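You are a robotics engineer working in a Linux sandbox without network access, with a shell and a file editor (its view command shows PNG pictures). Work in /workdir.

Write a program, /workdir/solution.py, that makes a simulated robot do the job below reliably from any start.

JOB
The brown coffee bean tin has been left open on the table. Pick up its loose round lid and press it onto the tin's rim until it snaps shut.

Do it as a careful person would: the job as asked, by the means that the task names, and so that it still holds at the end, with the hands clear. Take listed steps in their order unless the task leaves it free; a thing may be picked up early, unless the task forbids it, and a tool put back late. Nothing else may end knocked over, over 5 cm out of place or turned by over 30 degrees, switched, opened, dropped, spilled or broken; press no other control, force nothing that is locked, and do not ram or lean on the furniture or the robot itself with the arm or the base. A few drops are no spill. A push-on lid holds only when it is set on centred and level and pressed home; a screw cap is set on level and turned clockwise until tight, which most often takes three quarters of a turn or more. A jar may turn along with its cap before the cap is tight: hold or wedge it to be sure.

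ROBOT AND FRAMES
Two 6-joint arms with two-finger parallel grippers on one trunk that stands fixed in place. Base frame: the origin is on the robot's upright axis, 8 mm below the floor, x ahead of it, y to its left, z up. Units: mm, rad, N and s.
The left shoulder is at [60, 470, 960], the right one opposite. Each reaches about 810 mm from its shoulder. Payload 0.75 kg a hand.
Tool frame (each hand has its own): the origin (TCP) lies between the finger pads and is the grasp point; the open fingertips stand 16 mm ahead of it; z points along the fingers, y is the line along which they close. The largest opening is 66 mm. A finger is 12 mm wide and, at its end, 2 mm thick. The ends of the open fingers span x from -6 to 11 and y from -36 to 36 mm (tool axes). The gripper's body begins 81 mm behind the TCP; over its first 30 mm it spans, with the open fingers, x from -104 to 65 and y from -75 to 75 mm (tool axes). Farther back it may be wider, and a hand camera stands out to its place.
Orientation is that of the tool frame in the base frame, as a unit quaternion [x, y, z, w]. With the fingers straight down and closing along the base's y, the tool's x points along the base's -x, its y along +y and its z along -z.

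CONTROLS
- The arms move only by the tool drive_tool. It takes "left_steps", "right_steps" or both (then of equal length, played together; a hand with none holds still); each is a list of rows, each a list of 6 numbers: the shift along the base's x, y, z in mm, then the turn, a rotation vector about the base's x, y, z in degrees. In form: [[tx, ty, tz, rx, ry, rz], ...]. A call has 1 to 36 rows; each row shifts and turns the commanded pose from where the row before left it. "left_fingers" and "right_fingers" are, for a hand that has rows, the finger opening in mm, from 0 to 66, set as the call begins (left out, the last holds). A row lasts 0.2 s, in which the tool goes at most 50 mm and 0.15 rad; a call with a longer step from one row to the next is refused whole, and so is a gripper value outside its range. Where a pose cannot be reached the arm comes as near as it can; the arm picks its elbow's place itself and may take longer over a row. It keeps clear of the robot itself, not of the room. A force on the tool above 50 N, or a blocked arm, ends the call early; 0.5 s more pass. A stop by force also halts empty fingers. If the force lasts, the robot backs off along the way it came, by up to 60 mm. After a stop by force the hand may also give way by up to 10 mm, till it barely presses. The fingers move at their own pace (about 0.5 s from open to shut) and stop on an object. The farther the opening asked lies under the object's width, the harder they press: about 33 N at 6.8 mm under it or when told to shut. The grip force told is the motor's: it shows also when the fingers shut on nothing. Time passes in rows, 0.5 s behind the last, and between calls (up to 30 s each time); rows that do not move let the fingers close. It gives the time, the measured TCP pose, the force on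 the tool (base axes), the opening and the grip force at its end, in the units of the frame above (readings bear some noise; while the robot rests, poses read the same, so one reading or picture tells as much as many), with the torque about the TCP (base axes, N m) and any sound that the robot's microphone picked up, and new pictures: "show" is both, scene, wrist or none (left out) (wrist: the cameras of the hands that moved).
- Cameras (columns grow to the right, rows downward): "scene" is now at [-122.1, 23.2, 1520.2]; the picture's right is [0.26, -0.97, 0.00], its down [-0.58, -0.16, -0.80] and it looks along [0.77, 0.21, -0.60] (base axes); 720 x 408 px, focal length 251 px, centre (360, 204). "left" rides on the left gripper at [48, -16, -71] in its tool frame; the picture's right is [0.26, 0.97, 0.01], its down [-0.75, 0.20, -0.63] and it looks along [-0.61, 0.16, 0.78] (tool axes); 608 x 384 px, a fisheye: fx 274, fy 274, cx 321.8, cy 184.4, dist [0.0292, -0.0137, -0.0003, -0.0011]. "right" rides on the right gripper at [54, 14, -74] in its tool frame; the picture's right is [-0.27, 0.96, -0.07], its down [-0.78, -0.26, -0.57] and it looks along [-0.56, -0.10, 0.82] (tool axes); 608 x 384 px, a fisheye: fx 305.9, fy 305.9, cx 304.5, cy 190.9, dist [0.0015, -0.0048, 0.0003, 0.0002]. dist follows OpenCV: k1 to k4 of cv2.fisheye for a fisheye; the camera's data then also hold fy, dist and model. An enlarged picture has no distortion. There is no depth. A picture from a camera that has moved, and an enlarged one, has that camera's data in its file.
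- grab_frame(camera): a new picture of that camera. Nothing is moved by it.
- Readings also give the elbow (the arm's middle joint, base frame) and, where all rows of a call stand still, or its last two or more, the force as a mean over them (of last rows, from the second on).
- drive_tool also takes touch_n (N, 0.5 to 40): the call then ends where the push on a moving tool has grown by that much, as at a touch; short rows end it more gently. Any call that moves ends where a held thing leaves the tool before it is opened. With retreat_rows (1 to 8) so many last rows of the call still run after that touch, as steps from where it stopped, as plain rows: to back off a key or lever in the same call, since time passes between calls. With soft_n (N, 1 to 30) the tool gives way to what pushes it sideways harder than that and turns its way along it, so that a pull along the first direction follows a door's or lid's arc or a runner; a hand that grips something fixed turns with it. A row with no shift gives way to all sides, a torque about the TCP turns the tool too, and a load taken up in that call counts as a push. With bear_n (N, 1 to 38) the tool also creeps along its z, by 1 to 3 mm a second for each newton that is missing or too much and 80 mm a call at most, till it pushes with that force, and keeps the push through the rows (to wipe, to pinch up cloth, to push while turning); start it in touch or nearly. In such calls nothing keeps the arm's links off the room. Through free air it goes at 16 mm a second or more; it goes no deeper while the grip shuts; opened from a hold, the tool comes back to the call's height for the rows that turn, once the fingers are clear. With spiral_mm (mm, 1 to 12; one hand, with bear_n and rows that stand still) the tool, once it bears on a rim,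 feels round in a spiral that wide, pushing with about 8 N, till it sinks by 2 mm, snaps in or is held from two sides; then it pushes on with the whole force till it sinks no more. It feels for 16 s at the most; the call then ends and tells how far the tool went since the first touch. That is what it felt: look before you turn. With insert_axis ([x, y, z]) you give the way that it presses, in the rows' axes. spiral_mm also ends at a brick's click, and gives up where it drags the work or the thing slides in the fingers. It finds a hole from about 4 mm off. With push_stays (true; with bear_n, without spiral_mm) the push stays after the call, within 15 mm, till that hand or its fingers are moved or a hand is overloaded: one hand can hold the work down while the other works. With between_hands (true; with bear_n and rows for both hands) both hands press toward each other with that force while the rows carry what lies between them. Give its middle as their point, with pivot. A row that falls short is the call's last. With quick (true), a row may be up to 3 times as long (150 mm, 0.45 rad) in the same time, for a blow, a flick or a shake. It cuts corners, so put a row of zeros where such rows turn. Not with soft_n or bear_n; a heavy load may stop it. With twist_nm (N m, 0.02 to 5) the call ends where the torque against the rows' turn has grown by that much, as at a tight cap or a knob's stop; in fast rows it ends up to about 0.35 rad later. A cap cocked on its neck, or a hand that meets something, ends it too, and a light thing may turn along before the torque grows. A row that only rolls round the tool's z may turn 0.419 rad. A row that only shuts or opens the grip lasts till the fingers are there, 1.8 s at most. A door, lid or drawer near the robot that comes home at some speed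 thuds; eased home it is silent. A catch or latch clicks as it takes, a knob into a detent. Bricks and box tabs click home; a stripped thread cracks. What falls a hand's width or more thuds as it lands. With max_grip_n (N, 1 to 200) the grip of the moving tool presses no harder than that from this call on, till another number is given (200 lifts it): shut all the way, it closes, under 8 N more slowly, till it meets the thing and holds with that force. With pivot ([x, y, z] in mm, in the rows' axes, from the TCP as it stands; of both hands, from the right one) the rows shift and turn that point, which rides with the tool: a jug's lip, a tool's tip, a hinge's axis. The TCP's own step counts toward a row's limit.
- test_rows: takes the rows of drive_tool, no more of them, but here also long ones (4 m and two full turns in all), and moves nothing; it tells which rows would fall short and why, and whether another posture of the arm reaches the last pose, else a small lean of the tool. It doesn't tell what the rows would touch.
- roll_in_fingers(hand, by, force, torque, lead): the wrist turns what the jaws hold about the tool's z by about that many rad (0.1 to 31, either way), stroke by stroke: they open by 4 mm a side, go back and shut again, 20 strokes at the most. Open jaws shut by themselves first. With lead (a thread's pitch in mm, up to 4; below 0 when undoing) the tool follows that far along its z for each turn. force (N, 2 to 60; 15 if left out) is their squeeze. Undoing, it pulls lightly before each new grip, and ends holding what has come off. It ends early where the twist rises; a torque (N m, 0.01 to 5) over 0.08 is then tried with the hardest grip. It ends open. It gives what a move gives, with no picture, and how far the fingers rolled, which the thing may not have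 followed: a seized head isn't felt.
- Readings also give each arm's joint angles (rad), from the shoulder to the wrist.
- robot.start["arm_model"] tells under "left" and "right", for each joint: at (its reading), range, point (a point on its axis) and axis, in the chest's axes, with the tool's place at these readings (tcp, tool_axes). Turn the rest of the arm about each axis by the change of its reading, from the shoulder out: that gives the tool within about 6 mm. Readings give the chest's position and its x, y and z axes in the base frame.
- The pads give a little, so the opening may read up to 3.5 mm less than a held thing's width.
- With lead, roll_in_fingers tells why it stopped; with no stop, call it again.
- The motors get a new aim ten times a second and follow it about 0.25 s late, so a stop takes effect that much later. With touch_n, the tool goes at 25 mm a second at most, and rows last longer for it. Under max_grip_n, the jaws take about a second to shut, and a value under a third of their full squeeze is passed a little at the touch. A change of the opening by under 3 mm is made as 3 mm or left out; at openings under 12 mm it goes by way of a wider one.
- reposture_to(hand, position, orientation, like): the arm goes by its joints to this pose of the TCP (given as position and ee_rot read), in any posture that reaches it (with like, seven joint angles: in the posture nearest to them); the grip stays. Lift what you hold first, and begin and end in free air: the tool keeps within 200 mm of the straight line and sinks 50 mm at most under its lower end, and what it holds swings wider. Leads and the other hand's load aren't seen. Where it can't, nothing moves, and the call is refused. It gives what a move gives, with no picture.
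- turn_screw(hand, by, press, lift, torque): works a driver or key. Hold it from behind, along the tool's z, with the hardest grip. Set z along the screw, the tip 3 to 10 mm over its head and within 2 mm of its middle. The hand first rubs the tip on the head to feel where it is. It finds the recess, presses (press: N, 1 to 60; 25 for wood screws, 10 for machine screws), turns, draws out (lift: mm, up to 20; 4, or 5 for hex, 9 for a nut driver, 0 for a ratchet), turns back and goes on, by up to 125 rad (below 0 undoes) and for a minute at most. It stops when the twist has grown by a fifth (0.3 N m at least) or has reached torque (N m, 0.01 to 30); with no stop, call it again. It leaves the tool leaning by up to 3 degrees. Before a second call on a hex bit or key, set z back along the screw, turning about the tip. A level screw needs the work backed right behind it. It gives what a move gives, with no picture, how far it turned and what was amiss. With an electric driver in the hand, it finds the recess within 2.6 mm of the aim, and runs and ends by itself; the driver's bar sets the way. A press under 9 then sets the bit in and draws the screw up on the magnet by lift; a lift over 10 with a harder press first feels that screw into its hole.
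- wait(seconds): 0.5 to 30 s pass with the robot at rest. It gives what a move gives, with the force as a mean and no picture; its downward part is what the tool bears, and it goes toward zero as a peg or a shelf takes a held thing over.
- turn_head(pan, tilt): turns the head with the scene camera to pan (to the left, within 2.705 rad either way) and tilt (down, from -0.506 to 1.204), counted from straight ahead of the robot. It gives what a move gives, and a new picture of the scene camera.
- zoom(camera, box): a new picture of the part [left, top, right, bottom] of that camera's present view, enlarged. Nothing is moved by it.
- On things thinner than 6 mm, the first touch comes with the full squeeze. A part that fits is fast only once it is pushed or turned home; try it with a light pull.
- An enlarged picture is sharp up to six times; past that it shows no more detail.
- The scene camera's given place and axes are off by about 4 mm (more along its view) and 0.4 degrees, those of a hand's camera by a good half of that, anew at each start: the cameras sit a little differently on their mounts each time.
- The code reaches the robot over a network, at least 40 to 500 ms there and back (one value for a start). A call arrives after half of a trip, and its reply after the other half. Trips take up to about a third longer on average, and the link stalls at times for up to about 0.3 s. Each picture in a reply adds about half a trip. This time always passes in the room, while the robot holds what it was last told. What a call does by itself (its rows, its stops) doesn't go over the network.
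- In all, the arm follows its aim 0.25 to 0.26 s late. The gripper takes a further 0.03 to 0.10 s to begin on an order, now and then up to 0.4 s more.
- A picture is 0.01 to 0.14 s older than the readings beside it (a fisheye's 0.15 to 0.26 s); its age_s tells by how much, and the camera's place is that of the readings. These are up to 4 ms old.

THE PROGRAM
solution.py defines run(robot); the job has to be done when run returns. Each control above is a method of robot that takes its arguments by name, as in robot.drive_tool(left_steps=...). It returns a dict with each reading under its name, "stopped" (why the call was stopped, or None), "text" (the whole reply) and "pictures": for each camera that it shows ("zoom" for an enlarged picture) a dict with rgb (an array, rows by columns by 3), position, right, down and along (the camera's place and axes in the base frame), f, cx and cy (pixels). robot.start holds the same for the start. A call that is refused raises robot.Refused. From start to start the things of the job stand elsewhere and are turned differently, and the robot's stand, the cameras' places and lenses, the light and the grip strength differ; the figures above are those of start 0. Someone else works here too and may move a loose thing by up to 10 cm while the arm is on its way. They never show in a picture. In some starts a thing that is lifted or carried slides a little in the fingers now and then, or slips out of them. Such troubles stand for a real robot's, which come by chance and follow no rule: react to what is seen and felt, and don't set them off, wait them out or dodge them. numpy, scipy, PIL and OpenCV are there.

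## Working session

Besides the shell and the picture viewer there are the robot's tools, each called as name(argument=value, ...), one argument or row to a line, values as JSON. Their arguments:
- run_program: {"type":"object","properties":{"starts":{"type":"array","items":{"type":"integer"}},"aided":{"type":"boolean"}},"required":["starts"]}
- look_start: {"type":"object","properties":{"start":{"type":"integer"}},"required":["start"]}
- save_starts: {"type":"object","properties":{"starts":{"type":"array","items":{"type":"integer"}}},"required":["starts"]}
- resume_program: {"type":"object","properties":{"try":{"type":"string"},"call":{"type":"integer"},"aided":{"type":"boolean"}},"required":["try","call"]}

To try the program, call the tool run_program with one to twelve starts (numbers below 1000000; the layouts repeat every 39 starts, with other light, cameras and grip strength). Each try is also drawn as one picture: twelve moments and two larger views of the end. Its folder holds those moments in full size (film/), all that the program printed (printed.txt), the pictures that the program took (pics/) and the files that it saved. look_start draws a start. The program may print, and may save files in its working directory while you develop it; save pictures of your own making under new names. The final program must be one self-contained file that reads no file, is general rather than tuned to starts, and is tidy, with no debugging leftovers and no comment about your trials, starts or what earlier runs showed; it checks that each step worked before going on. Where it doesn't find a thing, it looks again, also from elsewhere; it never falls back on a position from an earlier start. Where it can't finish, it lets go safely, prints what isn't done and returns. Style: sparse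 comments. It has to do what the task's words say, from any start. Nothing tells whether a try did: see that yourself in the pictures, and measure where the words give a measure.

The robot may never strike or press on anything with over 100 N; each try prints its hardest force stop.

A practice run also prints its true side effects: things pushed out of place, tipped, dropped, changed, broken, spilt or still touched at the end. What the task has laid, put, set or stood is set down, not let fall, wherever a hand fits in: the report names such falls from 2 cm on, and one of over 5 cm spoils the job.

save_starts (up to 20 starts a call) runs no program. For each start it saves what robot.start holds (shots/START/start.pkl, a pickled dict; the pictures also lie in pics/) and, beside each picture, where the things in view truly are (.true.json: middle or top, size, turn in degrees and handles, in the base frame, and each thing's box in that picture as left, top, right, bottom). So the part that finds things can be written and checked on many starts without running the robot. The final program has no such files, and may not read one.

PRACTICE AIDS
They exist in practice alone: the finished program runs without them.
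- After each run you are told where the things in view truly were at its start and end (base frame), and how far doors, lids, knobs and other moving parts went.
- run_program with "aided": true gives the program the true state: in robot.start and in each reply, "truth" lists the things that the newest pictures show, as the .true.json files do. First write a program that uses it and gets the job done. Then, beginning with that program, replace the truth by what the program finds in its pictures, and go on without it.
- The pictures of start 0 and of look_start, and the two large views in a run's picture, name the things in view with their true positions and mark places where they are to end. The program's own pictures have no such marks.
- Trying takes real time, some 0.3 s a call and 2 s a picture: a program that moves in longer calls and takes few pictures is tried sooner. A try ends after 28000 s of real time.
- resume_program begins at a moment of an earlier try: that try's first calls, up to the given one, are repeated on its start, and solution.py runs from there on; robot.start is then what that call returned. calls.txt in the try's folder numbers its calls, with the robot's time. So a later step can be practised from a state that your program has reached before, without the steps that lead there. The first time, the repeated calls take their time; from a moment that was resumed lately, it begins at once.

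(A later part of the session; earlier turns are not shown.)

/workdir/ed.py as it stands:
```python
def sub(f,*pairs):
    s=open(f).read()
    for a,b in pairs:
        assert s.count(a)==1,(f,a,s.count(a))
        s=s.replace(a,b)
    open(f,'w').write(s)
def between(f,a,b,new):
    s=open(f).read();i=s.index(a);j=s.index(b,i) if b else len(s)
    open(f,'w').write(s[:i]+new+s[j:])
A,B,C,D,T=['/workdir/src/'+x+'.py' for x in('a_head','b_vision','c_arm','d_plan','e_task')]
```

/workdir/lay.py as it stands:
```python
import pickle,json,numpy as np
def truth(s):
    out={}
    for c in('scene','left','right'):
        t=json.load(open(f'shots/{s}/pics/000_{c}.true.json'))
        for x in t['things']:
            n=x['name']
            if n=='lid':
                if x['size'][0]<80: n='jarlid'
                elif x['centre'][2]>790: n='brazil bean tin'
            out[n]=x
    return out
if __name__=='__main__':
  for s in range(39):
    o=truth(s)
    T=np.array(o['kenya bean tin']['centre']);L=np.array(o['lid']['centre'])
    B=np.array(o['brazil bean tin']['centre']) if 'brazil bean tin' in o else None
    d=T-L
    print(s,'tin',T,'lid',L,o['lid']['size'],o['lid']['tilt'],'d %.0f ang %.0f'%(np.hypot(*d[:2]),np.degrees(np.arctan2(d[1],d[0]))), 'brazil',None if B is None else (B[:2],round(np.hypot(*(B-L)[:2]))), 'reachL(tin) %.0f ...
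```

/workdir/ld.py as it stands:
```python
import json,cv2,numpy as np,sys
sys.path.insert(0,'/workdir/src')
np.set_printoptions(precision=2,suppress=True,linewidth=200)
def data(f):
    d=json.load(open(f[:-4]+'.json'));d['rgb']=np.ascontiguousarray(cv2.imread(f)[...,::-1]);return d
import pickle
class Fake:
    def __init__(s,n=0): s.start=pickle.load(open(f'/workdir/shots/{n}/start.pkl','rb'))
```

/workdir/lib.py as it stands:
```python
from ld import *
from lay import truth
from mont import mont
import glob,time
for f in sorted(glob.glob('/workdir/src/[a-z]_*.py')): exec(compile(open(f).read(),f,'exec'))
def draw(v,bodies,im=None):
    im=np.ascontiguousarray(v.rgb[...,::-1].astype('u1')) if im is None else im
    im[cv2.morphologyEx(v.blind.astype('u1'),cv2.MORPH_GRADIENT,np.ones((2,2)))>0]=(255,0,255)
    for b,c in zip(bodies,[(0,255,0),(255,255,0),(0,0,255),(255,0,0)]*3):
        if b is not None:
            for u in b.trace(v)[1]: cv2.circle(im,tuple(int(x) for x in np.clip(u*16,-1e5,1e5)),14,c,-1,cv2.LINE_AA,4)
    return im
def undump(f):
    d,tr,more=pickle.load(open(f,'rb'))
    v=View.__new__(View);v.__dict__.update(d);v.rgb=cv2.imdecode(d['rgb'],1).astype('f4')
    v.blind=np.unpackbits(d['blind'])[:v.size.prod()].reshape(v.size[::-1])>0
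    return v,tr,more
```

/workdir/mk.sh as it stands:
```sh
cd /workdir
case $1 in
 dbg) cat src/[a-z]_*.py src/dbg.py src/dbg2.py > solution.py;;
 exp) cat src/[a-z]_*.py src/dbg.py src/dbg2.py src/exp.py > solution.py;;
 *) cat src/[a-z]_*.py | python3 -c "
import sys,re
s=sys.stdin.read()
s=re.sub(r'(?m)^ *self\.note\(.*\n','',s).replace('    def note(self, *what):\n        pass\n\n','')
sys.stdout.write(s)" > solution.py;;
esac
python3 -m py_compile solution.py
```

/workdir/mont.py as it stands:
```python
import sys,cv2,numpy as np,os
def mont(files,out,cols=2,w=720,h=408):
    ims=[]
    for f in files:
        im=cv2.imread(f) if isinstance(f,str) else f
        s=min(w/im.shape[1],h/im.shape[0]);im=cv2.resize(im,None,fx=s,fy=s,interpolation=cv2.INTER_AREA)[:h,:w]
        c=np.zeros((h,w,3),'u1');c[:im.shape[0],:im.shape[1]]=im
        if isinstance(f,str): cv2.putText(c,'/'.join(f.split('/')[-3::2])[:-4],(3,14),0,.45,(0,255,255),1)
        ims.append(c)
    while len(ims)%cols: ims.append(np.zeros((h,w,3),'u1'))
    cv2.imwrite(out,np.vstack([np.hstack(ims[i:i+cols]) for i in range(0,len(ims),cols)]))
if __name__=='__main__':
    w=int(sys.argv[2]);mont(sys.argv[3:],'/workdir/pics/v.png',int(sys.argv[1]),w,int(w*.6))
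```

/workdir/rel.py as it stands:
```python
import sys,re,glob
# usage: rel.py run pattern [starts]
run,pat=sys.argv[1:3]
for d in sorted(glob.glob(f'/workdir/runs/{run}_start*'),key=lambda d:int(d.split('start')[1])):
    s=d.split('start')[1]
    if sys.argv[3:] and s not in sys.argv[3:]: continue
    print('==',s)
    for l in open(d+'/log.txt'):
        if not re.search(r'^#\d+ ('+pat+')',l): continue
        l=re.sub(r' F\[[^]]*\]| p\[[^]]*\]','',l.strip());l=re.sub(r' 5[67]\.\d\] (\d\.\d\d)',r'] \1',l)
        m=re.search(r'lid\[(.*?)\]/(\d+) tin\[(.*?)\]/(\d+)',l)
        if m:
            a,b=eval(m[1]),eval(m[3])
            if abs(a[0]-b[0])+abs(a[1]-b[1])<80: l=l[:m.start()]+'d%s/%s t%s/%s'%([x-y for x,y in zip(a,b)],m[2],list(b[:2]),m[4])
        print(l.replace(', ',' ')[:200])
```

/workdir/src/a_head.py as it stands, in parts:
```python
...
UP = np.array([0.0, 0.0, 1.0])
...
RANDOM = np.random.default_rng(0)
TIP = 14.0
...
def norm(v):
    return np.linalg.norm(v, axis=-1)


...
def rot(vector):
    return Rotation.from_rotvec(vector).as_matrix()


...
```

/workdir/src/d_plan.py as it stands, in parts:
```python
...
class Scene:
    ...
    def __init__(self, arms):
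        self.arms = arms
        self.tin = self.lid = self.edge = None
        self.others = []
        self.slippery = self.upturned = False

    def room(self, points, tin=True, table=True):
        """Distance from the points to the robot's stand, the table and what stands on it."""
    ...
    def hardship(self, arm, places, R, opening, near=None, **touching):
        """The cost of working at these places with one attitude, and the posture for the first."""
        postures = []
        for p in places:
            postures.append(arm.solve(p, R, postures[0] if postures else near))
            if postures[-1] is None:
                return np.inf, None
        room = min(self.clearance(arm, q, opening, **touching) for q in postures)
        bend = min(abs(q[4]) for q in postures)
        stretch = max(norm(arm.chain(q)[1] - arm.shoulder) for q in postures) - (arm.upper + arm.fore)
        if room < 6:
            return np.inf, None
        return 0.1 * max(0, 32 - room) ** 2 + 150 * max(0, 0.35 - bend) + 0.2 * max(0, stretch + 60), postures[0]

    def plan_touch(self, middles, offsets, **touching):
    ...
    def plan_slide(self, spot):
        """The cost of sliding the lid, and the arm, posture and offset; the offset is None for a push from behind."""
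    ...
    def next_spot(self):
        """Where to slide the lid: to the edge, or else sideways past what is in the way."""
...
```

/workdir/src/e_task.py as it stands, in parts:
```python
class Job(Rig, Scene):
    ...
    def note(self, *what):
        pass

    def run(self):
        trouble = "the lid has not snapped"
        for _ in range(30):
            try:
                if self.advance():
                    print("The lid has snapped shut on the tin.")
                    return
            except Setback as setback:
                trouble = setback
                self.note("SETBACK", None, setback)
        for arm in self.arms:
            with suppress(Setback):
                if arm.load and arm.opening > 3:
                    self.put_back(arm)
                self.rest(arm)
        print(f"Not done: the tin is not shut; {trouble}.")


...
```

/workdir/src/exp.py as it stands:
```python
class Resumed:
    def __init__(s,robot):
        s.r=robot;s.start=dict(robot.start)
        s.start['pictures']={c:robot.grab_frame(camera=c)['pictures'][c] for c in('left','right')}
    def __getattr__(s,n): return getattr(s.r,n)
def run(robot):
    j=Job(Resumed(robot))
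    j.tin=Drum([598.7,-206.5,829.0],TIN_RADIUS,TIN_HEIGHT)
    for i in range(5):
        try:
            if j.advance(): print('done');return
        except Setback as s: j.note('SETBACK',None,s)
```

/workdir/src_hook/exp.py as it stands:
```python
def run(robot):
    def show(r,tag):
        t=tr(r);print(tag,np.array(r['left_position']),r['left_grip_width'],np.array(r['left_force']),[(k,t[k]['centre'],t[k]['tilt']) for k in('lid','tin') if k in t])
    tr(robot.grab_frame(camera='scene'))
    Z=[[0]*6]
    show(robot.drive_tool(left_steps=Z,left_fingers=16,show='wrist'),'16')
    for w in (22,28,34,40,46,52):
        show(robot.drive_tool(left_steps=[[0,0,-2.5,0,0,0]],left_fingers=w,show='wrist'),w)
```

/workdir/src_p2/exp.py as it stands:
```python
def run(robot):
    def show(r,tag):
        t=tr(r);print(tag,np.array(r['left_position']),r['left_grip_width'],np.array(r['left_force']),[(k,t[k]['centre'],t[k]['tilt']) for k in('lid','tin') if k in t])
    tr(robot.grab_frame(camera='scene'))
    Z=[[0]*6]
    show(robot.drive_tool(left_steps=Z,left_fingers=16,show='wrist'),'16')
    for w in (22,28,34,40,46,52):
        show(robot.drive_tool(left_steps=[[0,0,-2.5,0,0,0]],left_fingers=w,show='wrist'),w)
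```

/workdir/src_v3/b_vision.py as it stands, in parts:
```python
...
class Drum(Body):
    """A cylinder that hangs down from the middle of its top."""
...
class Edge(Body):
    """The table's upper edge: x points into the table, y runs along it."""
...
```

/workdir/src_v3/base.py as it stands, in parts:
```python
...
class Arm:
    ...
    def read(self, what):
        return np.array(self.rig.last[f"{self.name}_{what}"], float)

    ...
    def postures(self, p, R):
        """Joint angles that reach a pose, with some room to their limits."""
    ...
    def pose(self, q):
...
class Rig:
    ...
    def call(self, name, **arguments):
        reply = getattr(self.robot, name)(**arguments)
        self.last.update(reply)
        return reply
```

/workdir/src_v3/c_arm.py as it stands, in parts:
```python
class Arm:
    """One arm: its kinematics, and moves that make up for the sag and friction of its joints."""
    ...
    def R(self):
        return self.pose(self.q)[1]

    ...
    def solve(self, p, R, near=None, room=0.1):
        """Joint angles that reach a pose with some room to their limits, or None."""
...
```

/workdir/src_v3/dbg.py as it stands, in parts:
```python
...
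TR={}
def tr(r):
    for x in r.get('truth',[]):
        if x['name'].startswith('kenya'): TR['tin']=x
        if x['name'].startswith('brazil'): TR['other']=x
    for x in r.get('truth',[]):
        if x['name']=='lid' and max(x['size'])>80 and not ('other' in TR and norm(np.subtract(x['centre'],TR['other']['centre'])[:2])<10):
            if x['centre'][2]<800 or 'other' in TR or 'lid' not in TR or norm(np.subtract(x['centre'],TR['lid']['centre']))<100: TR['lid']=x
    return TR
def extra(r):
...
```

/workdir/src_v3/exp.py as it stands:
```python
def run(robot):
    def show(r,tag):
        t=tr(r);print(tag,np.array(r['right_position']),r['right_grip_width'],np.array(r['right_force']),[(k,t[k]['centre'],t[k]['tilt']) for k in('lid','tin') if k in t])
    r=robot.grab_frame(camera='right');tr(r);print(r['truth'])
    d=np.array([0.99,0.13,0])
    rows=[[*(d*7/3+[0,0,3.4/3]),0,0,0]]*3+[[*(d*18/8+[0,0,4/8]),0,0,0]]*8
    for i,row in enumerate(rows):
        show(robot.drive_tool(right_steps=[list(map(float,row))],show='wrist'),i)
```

```bash
cd /workdir && sed -i 's/\[598.7,-206.5,829.0\]/[449.9,-207.5,829.7]/; s/range(5)/range(9)/' src/exp.py && sh mk.sh exp
```

```text
(no output)
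```

resume_program(
  try="028_start4",
  call=50,
  aided=true,
)

```text
start 4: the program ran to its end; ended at 417 s after 140 calls; force stops 0; side effects: kenya tin/cap is still touched; picture: runs/036_start4/film.png
truly, at the start (base frame, mm): kenya bean tin middle [442.0, -218.0, 777.0], turned 72.0 degrees; lid middle [433.0, -19.0, 725.0], turned -92.0 degrees; table wiping cloth middle [554.0, -503.0, 720.0], its own corners [[425.0, -410.0, 720.0], [458.0, -626.0, 720.0], [676.0, -593.0, 720.0], [643.0, -378.0, 720.0]], 100% lying open; lid middle [628.0, 216.0, 832.0], turned -69.0 degrees
truly, at the end (base frame, mm): kenya bean tin middle [445.0, -204.0, 777.0], turned 74.0 degrees; lid middle [448.0, -290.0, 725.0], turned -79.0 degrees; table wiping cloth middle [554.0, -503.0, 720.0], its own corners [[425.0, -410.0, 720.0], [458.0, -626.0, 720.0], [676.0, -593.0, 720.0], [643.0, -378.0, 720.0]], 100% lying open; fork middle [780.0, -182.0, 725.0], turned -142.0 degrees; cutlery tub middle [772.0, -172.0, 758.0], turned -142.0 degrees; curry spoon middle [795.0, -202.0, 727.0], turned 38.0 degrees; onion jar middle [883.0, -357.0, 763.0], turned -143.0 degrees; lid middle [883.0, -357.0, 803.0], turned -143.0 degrees
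```

```bash
cd /workdir && ls runs | tail -1; python3 rel.py 036 '.' | grep -v ' force '
```

```text
036_start4
== 4
#5 on tin [-11.8 8.4 8.2] [-0.1 9.8] 0.57 1.00 0.88 || lid[425 -297 725]/180 tin[443 -209 777]/0
#5 survey 0.00 [451.3 -199.3 829.7] 0.92 [434.6 -288.0 724.3] 51.89 || lid[425 -297 725]/180 tin[443 -209 777]/0
#8 sight r err[-0.7 0.1 1.0] w0.0 | lid 14 [-4.7 -0.3 11.8] [-0.7 -3.5] 0.96 0.60 || lid[425 -297 725]/180 tin[443 -209 777]/0
#10 sight r err[-0.1 0.0 -0.4] w0.0 | lid 4 [-0.3 -3.6 -0.1] [-0.0 -2.6] 1.00 0.56 || lid[425 -297 725]/180 tin[443 -209 777]/0
#10 slide r err[-0.1 0.0 -0.4] w0.0 | 47.89 51.89 1.00 [-28.3 -126.4 -0.0] [0.6 1.2 -0.2 -2.1 -1.3 0.8] 75.00 || lid[425 -297 725]/180 tin[443 -209 777]/0
#16 touch r err[-1.9 -0.1 0.4] w0.0 | [-1.9 -0.1 -8.8] || lid[426 -297 725]/180 tin[443 -209 777]/0
#17 SETBACK the right arm can't reach || lid[427 -296 725]/180 tin[443 -209 777]/0
#20 on tin [-11.8 8.4 8.2] [-0.1 9.9] 0.57 1.00 0.86 || lid[427 -296 725]/180 tin[443 -209 777]/0
#20 survey 0.00 [451.3 -199.3 829.7] 0.89 [436.4 -286.9 724.1] 53.71 || lid[427 -296 725]/180 tin[443 -209 777]/0
#23 sight r err[0.7 0.2 1.3] w0.0 | lid 14 [-4.9 -0.3 11.5] [-1.7 -2.2] 0.98 0.60 || lid[427 -296 725]/180 tin[443 -209 777]/0
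#25 sight r err[-0.3 0.0 0.2] w0.0 | lid 4 [-0.3 -4.2 -0.0] [-0.6 -2.4] 0.96 0.56 || lid[427 -296 725]/180 tin[443 -209 777]/0
#25 slide r err[-0.3 0.0 0.2] w0.0 | 50.62 53.71 1.00 [-30.1 -126.5 -0.0] [0.2 1.2 -0.2 -1.1 -1.1 1.7] 75.00 || lid[427 -296 725]/180 tin[443 -209 777]/0
#31 touch r err[-0.9 -0.5 0.9] w0.0 | [-0.9 -0.5 -9.0] || lid[430 -295 725]/180 tin[443 -209 777]/0
#32 SETBACK the right arm can't reach || lid[431 -295 725]/180 tin[443 -209 777]/0
#35 on tin [-11.9 8.3 8.2] [-0.2 9.7] 0.57 1.00 0.86 || lid[431 -295 725]/180 tin[443 -209 777]/0
#35 survey 0.00 [451.4 -199.1 829.7] 0.78 [440.6 -285.6 724.2] 58.01 || lid[431 -295 725]/180 tin[443 -209 777]/0
#38 sight r err[1.5 0.3 -0.7] w0.0 | lid 14 [-4.7 -0.2 11.6] [-1.3 -3.1] 0.98 0.59 || lid[431 -295 725]/180 tin[443 -209 777]/0
#40 sight r err[1.0 -0.3 -0.2] w0.0 | lid 4 [-0.3 -4.0 0.1] [-0.8 -2.5] 1.00 0.56 || lid[431 -295 725]/180 tin[443 -209 777]/0
#40 slide r err[1.0 -0.3 -0.2] w0.0 | 55.11 58.01 1.00 [-34.4 -126.7 -0.0] [0.5 1.2 -0.2 -1.8 -1.1 1.2] 75.00 || lid[431 -295 725]/180 tin[443 -209 777]/0
#46 touch r err[-0.9 -1.0 0.7] w0.0 | [-0.9 -1.0 -8.6] || lid[434 -295 725]/180 tin[443 -209 777]/0
#47 SETBACK the right arm can't reach || lid[434 -295 725]/180 tin[443 -209 777]/0
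#50 on tin [-11.9 8.3 8.2] [-0.2 9.8] 0.55 1.00 0.85 || lid[434 -295 725]/180 tin[443 -209 777]/0
#50 survey 0.00 [451.4 -199.0 829.7] 0.78 [443.1 -285.8 724.3] 60.52 || lid[434 -295 725]/180 tin[443 -209 777]/0
#53 sight r err[0.7 1.5 1.3] w0.0 | lid 14 [-5.2 -0.0 11.1] [-1.6 -2.9] 1.00 0.60 || lid[434 -295 725]/180 tin[443 -209 777]/0
#55 sight r err[0.5 -0.5 1.0] w0.0 | lid 4 [0.3 -4.5 0.9] [0.1 -2.0] 0.96 0.56 || lid[434 -295 725]/180 tin[443 -209 777]/0
#55 slide r err[0.5 -0.5 1.0] w0.0 | 56.71 60.52 1.00 [-36.9 -126.8 -0.0] [0.4 1.2 -0.2 -1.6 -1.0 1.5] 75.00 || lid[434 -295 725]/180 tin[443 -209 777]/0
#62 touch r err[-1.2 -0.7 0.7] w0.0 | [-1.2 -0.7 -9.4] || lid[435 -295 725]/180 tin[443 -209 777]/0
#63 SETBACK the right arm can't reach || lid[435 -295 725]/180 tin[444 -209 777]/0
#66 on tin [-11.8 8.4 8.2] [-0.1 9.8] 0.57 1.00 0.85 || lid[435 -295 725]/180 tin[444 -209 777]/0
#66 survey 0.00 [451.5 -198.5 829.7] 0.83 [444.8 -285.3 724.5] 62.19 || lid[435 -295 725]/180 tin[444 -209 777]/0
#69 sight r err[0.6 0.4 -0.3] w0.0 | lid 14 [-4.9 -0.6 11.0] [-1.6 -2.8] 1.00 0.60 || lid[435 -295 725]/180 tin[444 -209 777]/0
#71 sight r err[0.9 -1.3 0.2] w0.0 | lid 4 [0.1 -4.1 0.2] [-1.1 -2.2] 0.96 0.56 || lid[435 -295 725]/180 tin[444 -209 777]/0
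#71 slide r err[0.9 -1.3 0.2] w0.0 | 60.27 62.19 1.00 [-38.6 -126.8 -0.0] [0.4 1.2 -0.2 -1.5 -1.0 1.5] 75.00 || lid[435 -295 725]/180 tin[444 -209 777]/0
#77 touch r err[-1.0 0.7 0.9] w0.0 | [-1.0 0.7 -8.4] || lid[437 -295 725]/180 tin[444 -208 777]/0
#78 SETBACK the right arm can't reach || lid[438 -295 725]/180 tin[444 -208 777]/0
#81 on tin [-11.8 8.3 8.2] [-0.1 9.7] 0.55 1.00 0.84 || lid[438 -295 725]/180 tin[444 -208 777]/0
#81 survey 0.00 [451.7 -197.8 829.7] 0.86 [447.2 -284.9 724.4] 64.67 || lid[438 -295 725]/180 tin[444 -208 777]/0
#84 sight r err[-0.3 0.7 0.2] w0.0 | lid 14 [-5.0 -0.7 11.5] [-1.6 -2.6] 0.94 0.61 || lid[438 -295 725]/180 tin[444 -208 777]/0
#86 sight r err[0.1 -0.3 1.0] w0.0 | lid 4 [0.0 -3.6 -0.1] [-0.8 -2.2] 0.96 0.57 || lid[438 -295 725]/180 tin[444 -208 777]/0
#86 slide r err[0.1 -0.3 1.0] w0.0 | 62.24 64.67 1.00 [-41.1 -127.0 -0.0] [0.3 1.2 -0.2 -1.3 -1.0 1.6] 75.00 || lid[438 -295 725]/180 tin[444 -208 777]/0
#92 touch r err[-3.4 -0.3 0.8] w0.0 | [-3.4 -0.3 -9.1] || lid[440 -292 725]/180 tin[444 -206 777]/0
#93 SETBACK the right arm can't reach || lid[440 -292 725]/180 tin[444 -205 777]/0
#96 on tin [-19.9 4.3 9.1] [-13.2 -1.3 55.7] 0.51 1.00 0.79 || lid[440 -292 725]/180 tin[444 -205 777]/0
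#96 survey 0.00 [452.4 -195.1 829.7] 0.84 [448.9 -282.2 724.4] 66.45 || lid[440 -292 725]/180 tin[444 -205 777]/0
#99 sight r err[-0.9 1.3 0.7] w0.0 | lid 14 [-5.2 -0.1 11.4] [-1.3 -3.5] 0.98 0.61 || lid[440 -292 725]/180 tin[444 -205 777]/0
#101 sight r err[1.1 -1.7 0.4] w0.0 | lid 4 [0.3 -4.0 0.1] [-0.5 -2.0] 0.96 0.56 || lid[440 -292 725]/180 tin[444 -205 777]/0
#101 slide r err[1.1 -1.7 0.4] w0.0 | 63.60 66.45 1.00 [-42.8 -127.0 -0.0] [0.5 1.2 -0.2 -2.0 -1.0 1.3] 75.00 || lid[440 -292 725]/180 tin[444 -205 777]/0
#107 touch r err[-2.0 0.2 0.7] w0.0 | [-2.0 0.2 -8.5] || lid[441 -292 725]/180 tin[444 -205 777]/0
#108 SETBACK the right arm can't reach || lid[440 -293 725]/180 tin[444 -205 777]/0
#111 on tin [-11.8 -0.7 7.2] [-2.8 -5.7] 0.56 1.00 0.76 || lid[440 -293 725]/180 tin[444 -205 777]/0
#111 survey 0.00 [452.4 -194.9 829.7] 0.81 [449.6 -283.0 724.3] 67.09 || lid[440 -293 725]/180 tin[444 -205 777]/0
#114 sight r err[-1.8 0.9 -0.0] w0.0 | lid 14 [-5.6 -0.7 11.0] [-1.5 -3.2] 0.98 0.61 || lid[440 -293 725]/180 tin[444 -205 777]/0
#116 sight r err[0.9 -2.6 0.6] w0.0 | lid 4 [0.8 -4.0 0.6] [-0.5 -2.7] 0.96 0.56 || lid[440 -293 725]/180 tin[444 -205 777]/0
#116 slide r err[0.9 -2.6 0.6] w0.0 | 63.91 67.09 1.00 [-43.5 -127.1 -0.0] [0.5 1.2 -0.3 -1.7 -1.0 1.5] 75.00 || lid[440 -293 725]/180 tin[444 -205 777]/0
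#123 touch r err[-2.8 0.2 0.8] w0.0 | [-2.8 0.2 -9.0] || lid[442 -292 725]/180 tin[444 -205 777]/0
#124 SETBACK the right arm can't reach || lid[442 -292 725]/180 tin[444 -205 777]/0
#127 on tin [-16.4 1.0 8.5] [-8.1 -7.5] 0.53 1.00 0.77 || lid[442 -292 725]/180 tin[444 -205 777]/0
#127 survey 0.00 [452.4 -194.8 829.7] 0.81 [451.4 -282.1 724.4] 68.92 || lid[442 -292 725]/180 tin[444 -205 777]/0
#130 sight r err[0.2 -0.4 1.4] w0.0 | lid 14 [-4.7 -0.4 11.5] [-1.6 -3.2] 1.00 0.60 || lid[442 -292 725]/180 tin[444 -205 777]/0
#132 sight r err[0.7 -2.4 0.1] w0.0 | lid 4 [-0.0 -4.3 0.4] [-0.6 -1.9] 0.91 0.56 || lid[442 -292 725]/180 tin[444 -205 777]/0
#132 slide r err[0.7 -2.4 0.1] w0.0 | 66.09 68.92 1.00 [-45.3 -127.1 -0.0] [0.5 1.2 -0.2 -1.8 -1.0 1.4] 75.00 || lid[442 -292 725]/180 tin[444 -205 777]/0
#137 touch r err[-4.1 -0.8 0.2] w0.0 | [-4.1 -0.8 -9.5] || lid[447 -291 725]/180 tin[445 -204 777]/0
#138 SETBACK the right arm can't reach || lid[448 -290 725]/180 tin[445 -204 777]/0
```

```bash
cd /workdir && cat > t9.py <<'E'
from lib import *
j=Job(Fake(4));a=j.arms[1]
j.edge=Edge([382.7,-288,713.7],rot(0.045*UP))
j.tin=Drum([451.3,-199.3,829.7],42,116);j.lid=Drum([434.6,-288,724.3],45.5,12);j.upturned=True
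t=time.time();s=j.next_spot();print(s-j.lid.p,time.time()-t)
c,(arm,q,off)=j.plan_slide(s);R=arm.pose(q)[1];print(c,q,off)
for m in np.linspace(j.lid.p,s,5): print(arm.solve(m+off-TIP*R[:,2],R,q))
E
python3 t9.py
```

```text
[ -28.19 -126.4     0.  ] 1.626338243484497
15.740631603503038 [ 0.3   0.34  1.99  0.29  0.63 -2.51] [ 13.16 -25.43   0.  ]
[ 0.3   0.56  2.    0.44  0.42 -2.68]
[ 0.22  0.54  2.06  0.49  0.4  -2.81]
[ 0.13  0.52  2.11  0.54  0.4  -2.94]
None
[-0.05  0.49  2.18 -2.54 -0.41 -0.04]
```

```bash
cd /workdir && cat > e7.py <<'E'
from ed import *
sub(D,("            if postures[-1] is None:\n","            if postures[-1] is None or np.abs(postures[-1] - postures[0]).max() > 1.3:\n"),
("        self.slippery = self.upturned = False\n","        self.slippery = self.upturned = False\n        self.setbacks = 0\n"),
("""        return 0.1 * max(0, 32 - room) ** 2 + 150 * max(0, 0.35 - bend) + 0.2 * max(0, stretch + 60), postures[0]
""","""        cost = 0.1 * max(0, 32 - room) ** 2 + 150 * max(0, 0.35 - bend) + 0.2 * max(0, stretch + 60)
        # Chance grows with the setbacks in a row, so that a plan that fails is not made over and over.
        return cost + RANDOM.uniform(0, 40 * np.clip(self.setbacks - 1, 0, 4)), postures[0]
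"""))
sub(T,("""                    return
            except Setback as setback:
                trouble = setback
""","""                    return
                self.setbacks = 0
            except Setback as setback:
                trouble = setback
                self.setbacks += 1
"""))
E
python3 e7.py; python3 t9.py; sh mk.sh exp
```

```text
[-32.69 -26.5    0.  ] 1.621279001235962
24.01547688777111 [ 0.32  0.33  2.01  0.22  0.57 -2.2 ] [ 13.16 -25.43   0.  ]
[ 0.32  0.55  2.03  0.35  0.35 -2.35]
[ 0.31  0.53  2.07  0.38  0.33 -2.39]
[ 0.3   0.52  2.11  0.41  0.31 -2.43]
[ 0.29  0.5   2.15  0.45  0.29 -2.48]
[ 0.28  0.48  2.18  0.49  0.27 -2.54]
```

resume_program(
  try="028_start4",
  call=50,
  aided=true,
)

```text
start 4: the program ran to its end; ended at 252 s after 83 calls; force stops 0; side effects: none; picture: runs/037_start4/film.png
truly, at the start (base frame, mm): kenya bean tin middle [442.0, -218.0, 777.0], turned 72.0 degrees; lid middle [433.0, -19.0, 725.0], turned -92.0 degrees; table wiping cloth middle [554.0, -503.0, 720.0], its own corners [[425.0, -410.0, 720.0], [458.0, -626.0, 720.0], [676.0, -593.0, 720.0], [643.0, -378.0, 720.0]], 100% lying open; lid middle [628.0, 216.0, 832.0], turned -69.0 degrees
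truly, at the end (base frame, mm): kenya bean tin middle [446.0, -205.0, 777.0], turned 72.0 degrees; lid middle [446.0, -205.0, 832.0], turned -145.0 degrees; table wiping cloth middle [554.0, -503.0, 720.0], its own corners [[425.0, -410.0, 720.0], [458.0, -626.0, 720.0], [676.0, -593.0, 720.0], [643.0, -378.0, 720.0]], 100% lying open
done
```

```bash
cd /workdir && ls runs | tail -1; python3 rel.py 037 '.' | grep -v ' force '
```

```text
037_start4
== 4
#5 on tin [-11.8 8.3 8.2] [-0.2 9.7] 0.55 1.00 0.84 || lid[425 -297 725]/180 tin[443 -209 777]/0
#5 survey 0.00 [451.3 -199.3 829.7] 0.91 [434.6 -288.0 724.3] 51.93 || lid[425 -297 725]/180 tin[443 -209 777]/0
#8 sight r err[-1.2 0.4 1.1] w0.0 | lid 14 [-5.2 -0.1 10.8] [-0.6 -2.7] 0.98 0.64 || lid[425 -297 725]/180 tin[443 -209 777]/0
#10 sight r err[-0.3 -0.1 -0.9] w0.0 | lid 4 [-0.4 -4.1 -0.1] [-1.0 -1.9] 1.00 0.59 || lid[425 -297 725]/180 tin[443 -209 777]/0
#10 slide r err[-0.3 -0.1 -0.9] w0.0 | 49.19 51.93 1.00 [-32.8 -26.5 -0.0] [0.4 1.2 -0.2 -1.7 -1.2 0.3] 75.00 || lid[425 -297 725]/180 tin[443 -209 777]/0
#16 touch r err[-1.6 -1.0 0.5] w0.0 | [-1.6 -1.0 -8.5] || lid[428 -297 725]/180 tin[443 -209 777]/0
#21 sight r err[0.3 -2.0 -0.4] w0.0 | lid 6 [7.2 1.5 1.3] [-0.7 -1.2] 0.96 0.60 || lid[401 -320 725]/180 tin[443 -209 777]/0
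#21 after r err[0.3 -2.0 -0.4] w0.0 | 27.61 || lid[401 -320 725]/180 tin[443 -209 777]/0
#25 on tin [-12.0 8.6 8.4] [-0.2 10.1] 0.55 1.00 0.84 || lid[401 -320 725]/180 tin[443 -209 777]/0
#25 survey 0.00 [451.3 -199.3 829.7] 0.98 [410.7 -310.8 724.1] 27.07 || lid[401 -320 725]/180 tin[443 -209 777]/0
#28 confirm [0.5 -0.1 -0.0] 0.90 1.00 || lid[401 -320 725]/180 tin[443 -209 777]/0
#29 sight r err[-2.4 0.2 -1.0] w31.8 | lid 14 [6.3 -33.8 5.5] [1.5 -1.0] 0.91 0.69 || lid[401 -320 725]/180 tin[443 -209 777]/0
#31 sight r err[-2.3 -0.3 -0.0] w31.8 | lid 3 [-0.7 -0.9 -0.5] [-0.3 -0.6] 0.98 0.71 || lid[401 -320 725]/180 tin[443 -209 777]/0
#31 near r err[-2.3 -0.3 -0.1] w31.8 | 20.00 54.00 [-4.2 -5.3 1.9] [3.3 0.4 -2.2 -4.2 1.6 -0.6] || lid[401 -320 725]/180 tin[443 -209 777]/0
#33 around r err[1.5 -2.2 1.4] w31.8 |  || lid[401 -320 725]/180 tin[443 -209 777]/0
#36 lifted r err[0.3 0.1 0.8] w10.7 |  || lid[424 -305 765]/165 tin[443 -209 777]/0
#39 confirm [0.0 -0.1 -0.0] 0.99 0.69 || lid[424 -305 765]/165 tin[443 -209 777]/0
#40 sight r err[1.0 -1.2 -3.3] w10.7 | tin 14 [-12.0 2.4 13.8] [-0.8 -0.3] 0.76 0.87 || lid[424 -305 765]/165 tin[443 -209 777]/0
#42 sight r err[-2.0 0.8 -3.5] w10.7 | tin 4 [-3.6 0.8 10.5] [-0.3 1.9] 0.50 0.74 || lid[424 -305 765]/165 tin[443 -209 777]/0
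#44 sight r err[-0.5 1.3 -3.5] w10.7 | tin 4 [-2.2 0.2 -5.8] [0.2 2.3] 0.68 0.76 || lid[424 -305 765]/165 tin[443 -209 777]/0
#46 head r err[-0.2 1.0 -4.7] w10.7 | [9.2 4.7 0.2] [-0.1 0.8 0.1] 1.00 0.47 || lid[424 -305 765]/165 tin[443 -209 777]/0
#46 aim r err[-0.2 1.0 -4.7] w10.7 | [7.3 -13.8 18.1] [16.3 -9.1 18.5] [-20.1 -6.0 46.2] [-12.6 -5.4 53.1] 6.54 || lid[424 -305 765]/165 tin[443 -209 777]/0
#47 over r err[0.3 0.2 -0.0] w10.7 | -9.00 [-1.4 9.9 0.0] || lid[424 -305 765]/165 tin[443 -209 777]/0
#48 in r err[0.9 1.2 -1.8] w10.7 |  || lid[424 -305 765]/165 tin[443 -209 777]/0
#50 open r err[1.1 0.9 -1.2] w40.0 |  || lid[424 -305 765]/165 tin[443 -209 777]/0
#54 on tin [-1.8 -3.7 8.1] [-2.5 -6.9] 1.00 1.00 0.04 || lid[424 -305 765]/165 tin[443 -209 777]/0
#56 pushed r err[-0.5 -0.4 -2.0] w0.0 | 3 [-2.6 -6.8 0.0] || lid[424 -305 765]/165 tin[444 -206 777]/0
#58 on tin [0.2 0.1 4.4] [0.0 -0.3] 1.00 1.00 0.05 || lid[424 -305 765]/165 tin[444 -206 777]/0
#62 on tin [0.1 0.1 4.5] [0.1 -0.3] 1.00 1.00 0.04 || lid[424 -305 765]/165 tin[444 -206 777]/0
#62 survey 0.00 [452.0 -196.2 829.7] 0.99 [452.2 -196.2 834.2] 73.58 || lid[424 -305 765]/165 tin[444 -206 777]/0
#64 sight r err[2.6 1.2 4.3] w0.0 | lid 14 [-12.2 4.5 7.6] [1.5 -1.3] 1.00 0.86 || lid[424 -305 765]/165 tin[444 -206 777]/0
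#66 sight r err[2.3 -0.5 3.0] w0.0 | lid 4 [-0.8 -4.9 -0.7] [-0.3 -3.2] 0.90 0.76 || lid[424 -305 765]/165 tin[444 -206 777]/0
#74 ['heard: snap']
#75 pressed r err[-0.0 -0.8 0.3] w0.0 | 18 [-0.0 -0.8 2.0] || lid[424 -305 765]/165 tin[445 -204 777]/0
#81 on tin [-0.3 -0.2 3.7] [0.1 -0.3] 1.00 1.00 0.04 || lid[424 -305 765]/165 tin[446 -205 777]/0
#81 survey 0.00 [453.6 -194.4 829.7] 0.91 [453.2 -194.6 833.4] 74.72 || lid[424 -305 765]/165 tin[446 -205 777]/0
```

```bash
cd /workdir && cp src/exp.py exp_resume.py && python3 - <<'E'
s=open('/workdir/src/dbg.py').read()
a=s.index("    for x in r.get('truth',[]):\n        if x['name']=='lid'");b=s.index("    return TR")
s=s[:a]+"""    for x in r.get('truth',[]):
        if x['name']=='lid' and max(x['size'])>80:
            if x['centre'][2]>800 and x['tilt']==0 and x['centre'][1]>80 and 'tin' in TR and norm(np.subtract(x['centre'],TR['tin']['centre'])[:2])>70: continue
            TR['lid']=x
"""+s[b:]
open('/workdir/src/dbg.py','w').write(s)
E
cat > src/exp.py <<'E'
_drive=Arm.drive
ST=dict(n=0,at=None)
def drive(self,rows,fingers=None,**k):
    rows=np.asarray(rows,float)
    if self.load and ST['at'] is not None:
        cut=ST['at']-ST['n'];ST['n']+=len(rows)
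        if cut<len(rows)-1:
            cut=max(cut,1);ST['at']=None
            _drive(self,rows[:cut],fingers,**k)
            self.rig.call('grab_frame',camera='scene')
            self.rig.note('DROP',self)
            _drive(self,np.zeros((2,6)),66);_drive(self,np.zeros((2,6)),0)
            rows=rows[cut:]
    _drive(self,rows,fingers,**k)
Arm.drive=drive
def run(robot):
    ST['at']=int(abs(robot.start['left_position'][0]*10+robot.start['right_position'][1]*10))%26
    print('drop at',ST['at'])
    Job(robot).run()
E
cp src/exp.py exp_drop.py; sh mk.sh exp
```

```text
(no output)
```

run_program(
  starts=[0,1,6,7,8,9,12,15,21,36,38],
  aided=true,
)

```text
start 0: the program ran to its end; ended at 1424 s after 547 calls; force stops 0; side effects: none; picture: runs/038_start0/film.png
truly, at the start (base frame, mm): kenya bean tin middle [528.0, -124.0, 786.0], turned -10.0 degrees; lid middle [517.0, 74.0, 734.0], turned -26.0 degrees; lid middle [656.0, 231.0, 841.0], turned -133.0 degrees; brazil bean tin middle [656.0, 231.0, 786.0], turned -133.0 degrees
truly, at the end (base frame, mm): kenya bean tin middle [528.0, -124.0, 786.0], turned -10.0 degrees
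drop at 14
Not done: the tin is not shut; the lid is not in sight.

start 1: the program ran to its end; ended at 528 s after 304 calls; force stops 0; side effects: none; picture: runs/038_start1/film.png
truly, at the start (base frame, mm): kenya bean tin middle [552.0, -267.0, 773.0], turned -158.0 degrees; lid middle [438.0, -21.0, 721.0], turned -136.0 degrees; table wiping cloth middle [556.0, -513.0, 716.0], its own corners [[428.0, -419.0, 716.0], [459.0, -634.0, 716.0], [677.0, -604.0, 716.0], [646.0, -388.0, 716.0]], 100% lying open; lid middle [659.0, 193.0, 828.0], turned -72.0 degrees
truly, at the end (base frame, mm): kenya bean tin middle [546.0, -264.0, 773.0], turned -143.0 degrees; table wiping cloth middle [556.0, -513.0, 716.0], its own corners [[428.0, -419.0, 716.0], [459.0, -634.0, 716.0], [677.0, -604.0, 716.0], [646.0, -388.0, 716.0]], 100% lying open
truly, parts that move: spray bottle trigger turns from 0 (shut) to 20 (open) degrees: -0 at the start, -0 to -0 on the way, -0 at the end
drop at 18
Not done: the tin is not shut; the lid is not where it was.

start 6: the program ran to its end; ended at 269 s after 115 calls; force stops 0; side effects: none; picture: runs/038_start6/film.png
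truly, at the start (base frame, mm): kenya bean tin middle [567.0, -196.0, 780.0], turned -19.0 degrees; lid middle [444.0, 11.0, 728.0], turned -104.0 degrees; lid middle [628.0, 220.0, 835.0], turned -124.0 degrees; table wiping cloth middle [563.0, -499.0, 723.0], its own corners [[435.0, -405.0, 723.0], [467.0, -621.0, 723.0], [685.0, -590.0, 723.0], [653.0, -374.0, 723.0]], 100% lying open; brazil bean tin middle [628.0, 220.0, 780.0], turned -124.0 degrees; lid middle [815.0, -389.0, 806.0], turned -66.0 degrees; cutlery tub middle [792.0, -208.0, 761.0], turned -107.0 degrees
truly, at the end (base frame, mm): kenya bean tin middle [574.0, -197.0, 780.0], turned -18.0 degrees; table wiping cloth middle [563.0, -499.0, 723.0], its own corners [[435.0, -405.0, 723.0], [467.0, -621.0, 723.0], [685.0, -590.0, 723.0], [653.0, -374.0, 723.0]], 100% lying open
drop at 1
The lid has snapped shut on the tin.

start 7: the program ran to its end; ended at 251 s after 115 calls; force stops 0; side effects: none; picture: runs/038_start7/film.png
truly, at the start (base frame, mm): kenya bean tin middle [475.0, -265.0, 773.0], turned 50.0 degrees; lid middle [507.0, 35.0, 721.0], turned -57.0 degrees; lid middle [671.0, 92.0, 828.0], turned -149.0 degrees; brazil bean tin middle [671.0, 92.0, 773.0], turned -149.0 degrees
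truly, at the end (base frame, mm): kenya bean tin middle [476.0, -262.0, 773.0], turned 49.0 degrees; lid middle [476.0, -262.0, 828.0], turned -36.0 degrees
drop at 0
The lid has snapped shut on the tin.

start 8: the program ran to its end; ended at 317 s after 137 calls; force stops 0; side effects: none; picture: runs/038_start8/film.png
truly, at the start (base frame, mm): kenya bean tin middle [622.0, -239.0, 781.0], turned 82.0 degrees; lid middle [526.0, 61.0, 729.0], turned -96.0 degrees; table wiping cloth middle [666.0, -425.0, 724.0], its own corners [[531.0, -340.0, 724.0], [578.0, -553.0, 724.0], [793.0, -507.0, 724.0], [747.0, -294.0, 724.0]], 100% lying open
truly, at the end (base frame, mm): kenya bean tin middle [635.0, -225.0, 781.0], turned 81.0 degrees
drop at 8
The lid has snapped shut on the tin.

start 9: the program ran to its end; ended at 250 s after 127 calls; force stops 0; side effects: none; picture: runs/038_start9/film.png
truly, at the start (base frame, mm): kenya bean tin middle [650.0, -208.0, 785.0], turned 0.0 degrees; lid middle [512.0, 31.0, 733.0], turned -92.0 degrees; table wiping cloth middle [597.0, -484.0, 727.0], its own corners [[476.0, -381.0, 727.0], [492.0, -599.0, 727.0], [711.0, -584.0, 727.0], [696.0, -367.0, 727.0]], 100% lying open; lid middle [690.0, 127.0, 840.0], turned -108.0 degrees; brazil bean tin middle [690.0, 127.0, 785.0], turned -108.0 degrees
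truly, at the end (base frame, mm): kenya bean tin middle [650.0, -208.0, 785.0], turned 0.0 degrees
drop at 14
Not done: the tin is not shut; the lid is out of reach.

start 12: the program ran to its end; ended at 1474 s after 546 calls; force stops 0; side effects: kenya tin/cap on the floor; picture: runs/038_start12/film.png
truly, at the start (base frame, mm): kenya bean tin middle [474.0, 45.0, 770.0], turned -125.0 degrees; table wiping cloth middle [307.0, -272.0, 713.0], its own corners [[292.0, -114.0, 713.0], [152.0, -281.0, 713.0], [320.0, -423.0, 713.0], [460.0, -256.0, 713.0]], 100% lying open; lid middle [596.0, 135.0, 718.0], turned -133.0 degrees
truly, at the end (base frame, mm): kenya bean tin middle [474.0, 45.0, 770.0], turned -125.0 degrees; table wiping cloth middle [307.0, -272.0, 713.0], its own corners [[292.0, -114.0, 713.0], [152.0, -281.0, 713.0], [320.0, -423.0, 713.0], [460.0, -256.0, 713.0]], 100% lying open; lid middle [635.0, -464.0, 796.0], turned -121.0 degrees
drop at 9
Not done: the tin is not shut; the lid is not in sight.

start 15: the program ran to its end; ended at 175 s after 95 calls; force stops 0; side effects: none; picture: runs/038_start15/film.png
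truly, at the start (base frame, mm): kenya bean tin middle [455.0, 48.0, 780.0], turned 138.0 degrees; lid middle [557.0, 87.0, 728.0], turned -167.0 degrees; table wiping cloth middle [252.0, -316.0, 722.0], its own corners [[239.0, -157.0, 723.0], [96.0, -322.0, 723.0], [262.0, -467.0, 723.0], [405.0, -302.0, 723.0]], 100% lying open
truly, at the end (base frame, mm): kenya bean tin middle [505.0, 42.0, 780.0], turned 136.0 degrees; lid middle [557.0, -489.0, 806.0], turned -105.0 degrees; table wiping cloth middle [252.0, -316.0, 722.0], its own corners [[239.0, -157.0, 723.0], [96.0, -322.0, 723.0], [262.0, -467.0, 723.0], [405.0, -302.0, 723.0]], 100% lying open; onion jar middle [557.0, -489.0, 766.0], turned -105.0 degrees; spray bottle trigger middle [700.0, -593.0, 947.0], turned to -0.0 degrees (shut 0.0, open 20.0)
truly, parts that move: spray bottle trigger turns from 0 (shut) to 20 (open) degrees: -0 at the start, -0 to -0 on the way, -0 at the end
drop at 21
The lid has snapped shut on the tin.

start 21: the program ran to its end; ended at 213 s after 127 calls; force stops 0; side effects: none; picture: runs/038_start21/film.png
truly, at the start (base frame, mm): kenya bean tin middle [692.0, -197.0, 781.0], turned 113.0 degrees; lid middle [544.0, 40.0, 729.0], turned -50.0 degrees; lid middle [694.0, 145.0, 837.0], turned -93.0 degrees; brazil bean tin middle [694.0, 145.0, 781.0], turned -93.0 degrees
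truly, at the end (base frame, mm): kenya bean tin middle [692.0, -197.0, 781.0], turned 113.0 degrees
drop at 4
Not done: the tin is not shut; the lid is out of reach.

start 36: the program ran to its end; ended at 221 s after 115 calls; force stops 0; side effects: none; picture: runs/038_start36/film.png
truly, at the start (base frame, mm): kenya bean tin middle [426.0, 38.0, 786.0], turned -154.0 degrees; table wiping cloth middle [312.0, -197.0, 728.0], its own corners [[304.0, -39.0, 728.0], [156.0, -199.0, 728.0], [317.0, -349.0, 728.0], [465.0, -188.0, 728.0]], 100% lying open; lid middle [631.0, 214.0, 734.0], turned -137.0 degrees
truly, at the end (base frame, mm): kenya bean tin middle [428.0, 29.0, 786.0], turned -153.0 degrees; lid middle [620.0, -371.0, 812.0], turned -98.0 degrees; linen napkin middle [532.0, -574.0, 728.0], its own corners [[534.0, -383.0, 728.0], [347.0, -565.0, 728.0], [528.0, -756.0, 728.0], [715.0, -574.0, 728.0]], 100% lying open
drop at 9
The lid has snapped shut on the tin.

start 38: the program ran to its end; ended at 1419 s after 548 calls; force stops 0; side effects: kenya tin/cap on the floor; picture: runs/038_start38/film.png
truly, at the start (base frame, mm): kenya bean tin middle [570.0, -149.0, 777.0], turned 28.0 degrees; lid middle [489.0, 36.0, 725.0], turned -128.0 degrees; table wiping cloth middle [652.0, -440.0, 720.0], its own corners [[516.0, -358.0, 720.0], [567.0, -570.0, 720.0], [781.0, -520.0, 720.0], [730.0, -308.0, 720.0]], 100% lying open
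truly, at the end (base frame, mm): kenya bean tin middle [570.0, -149.0, 777.0], turned 28.0 degrees
drop at 13
Not done: the tin is not shut; the lid is not in sight.
```

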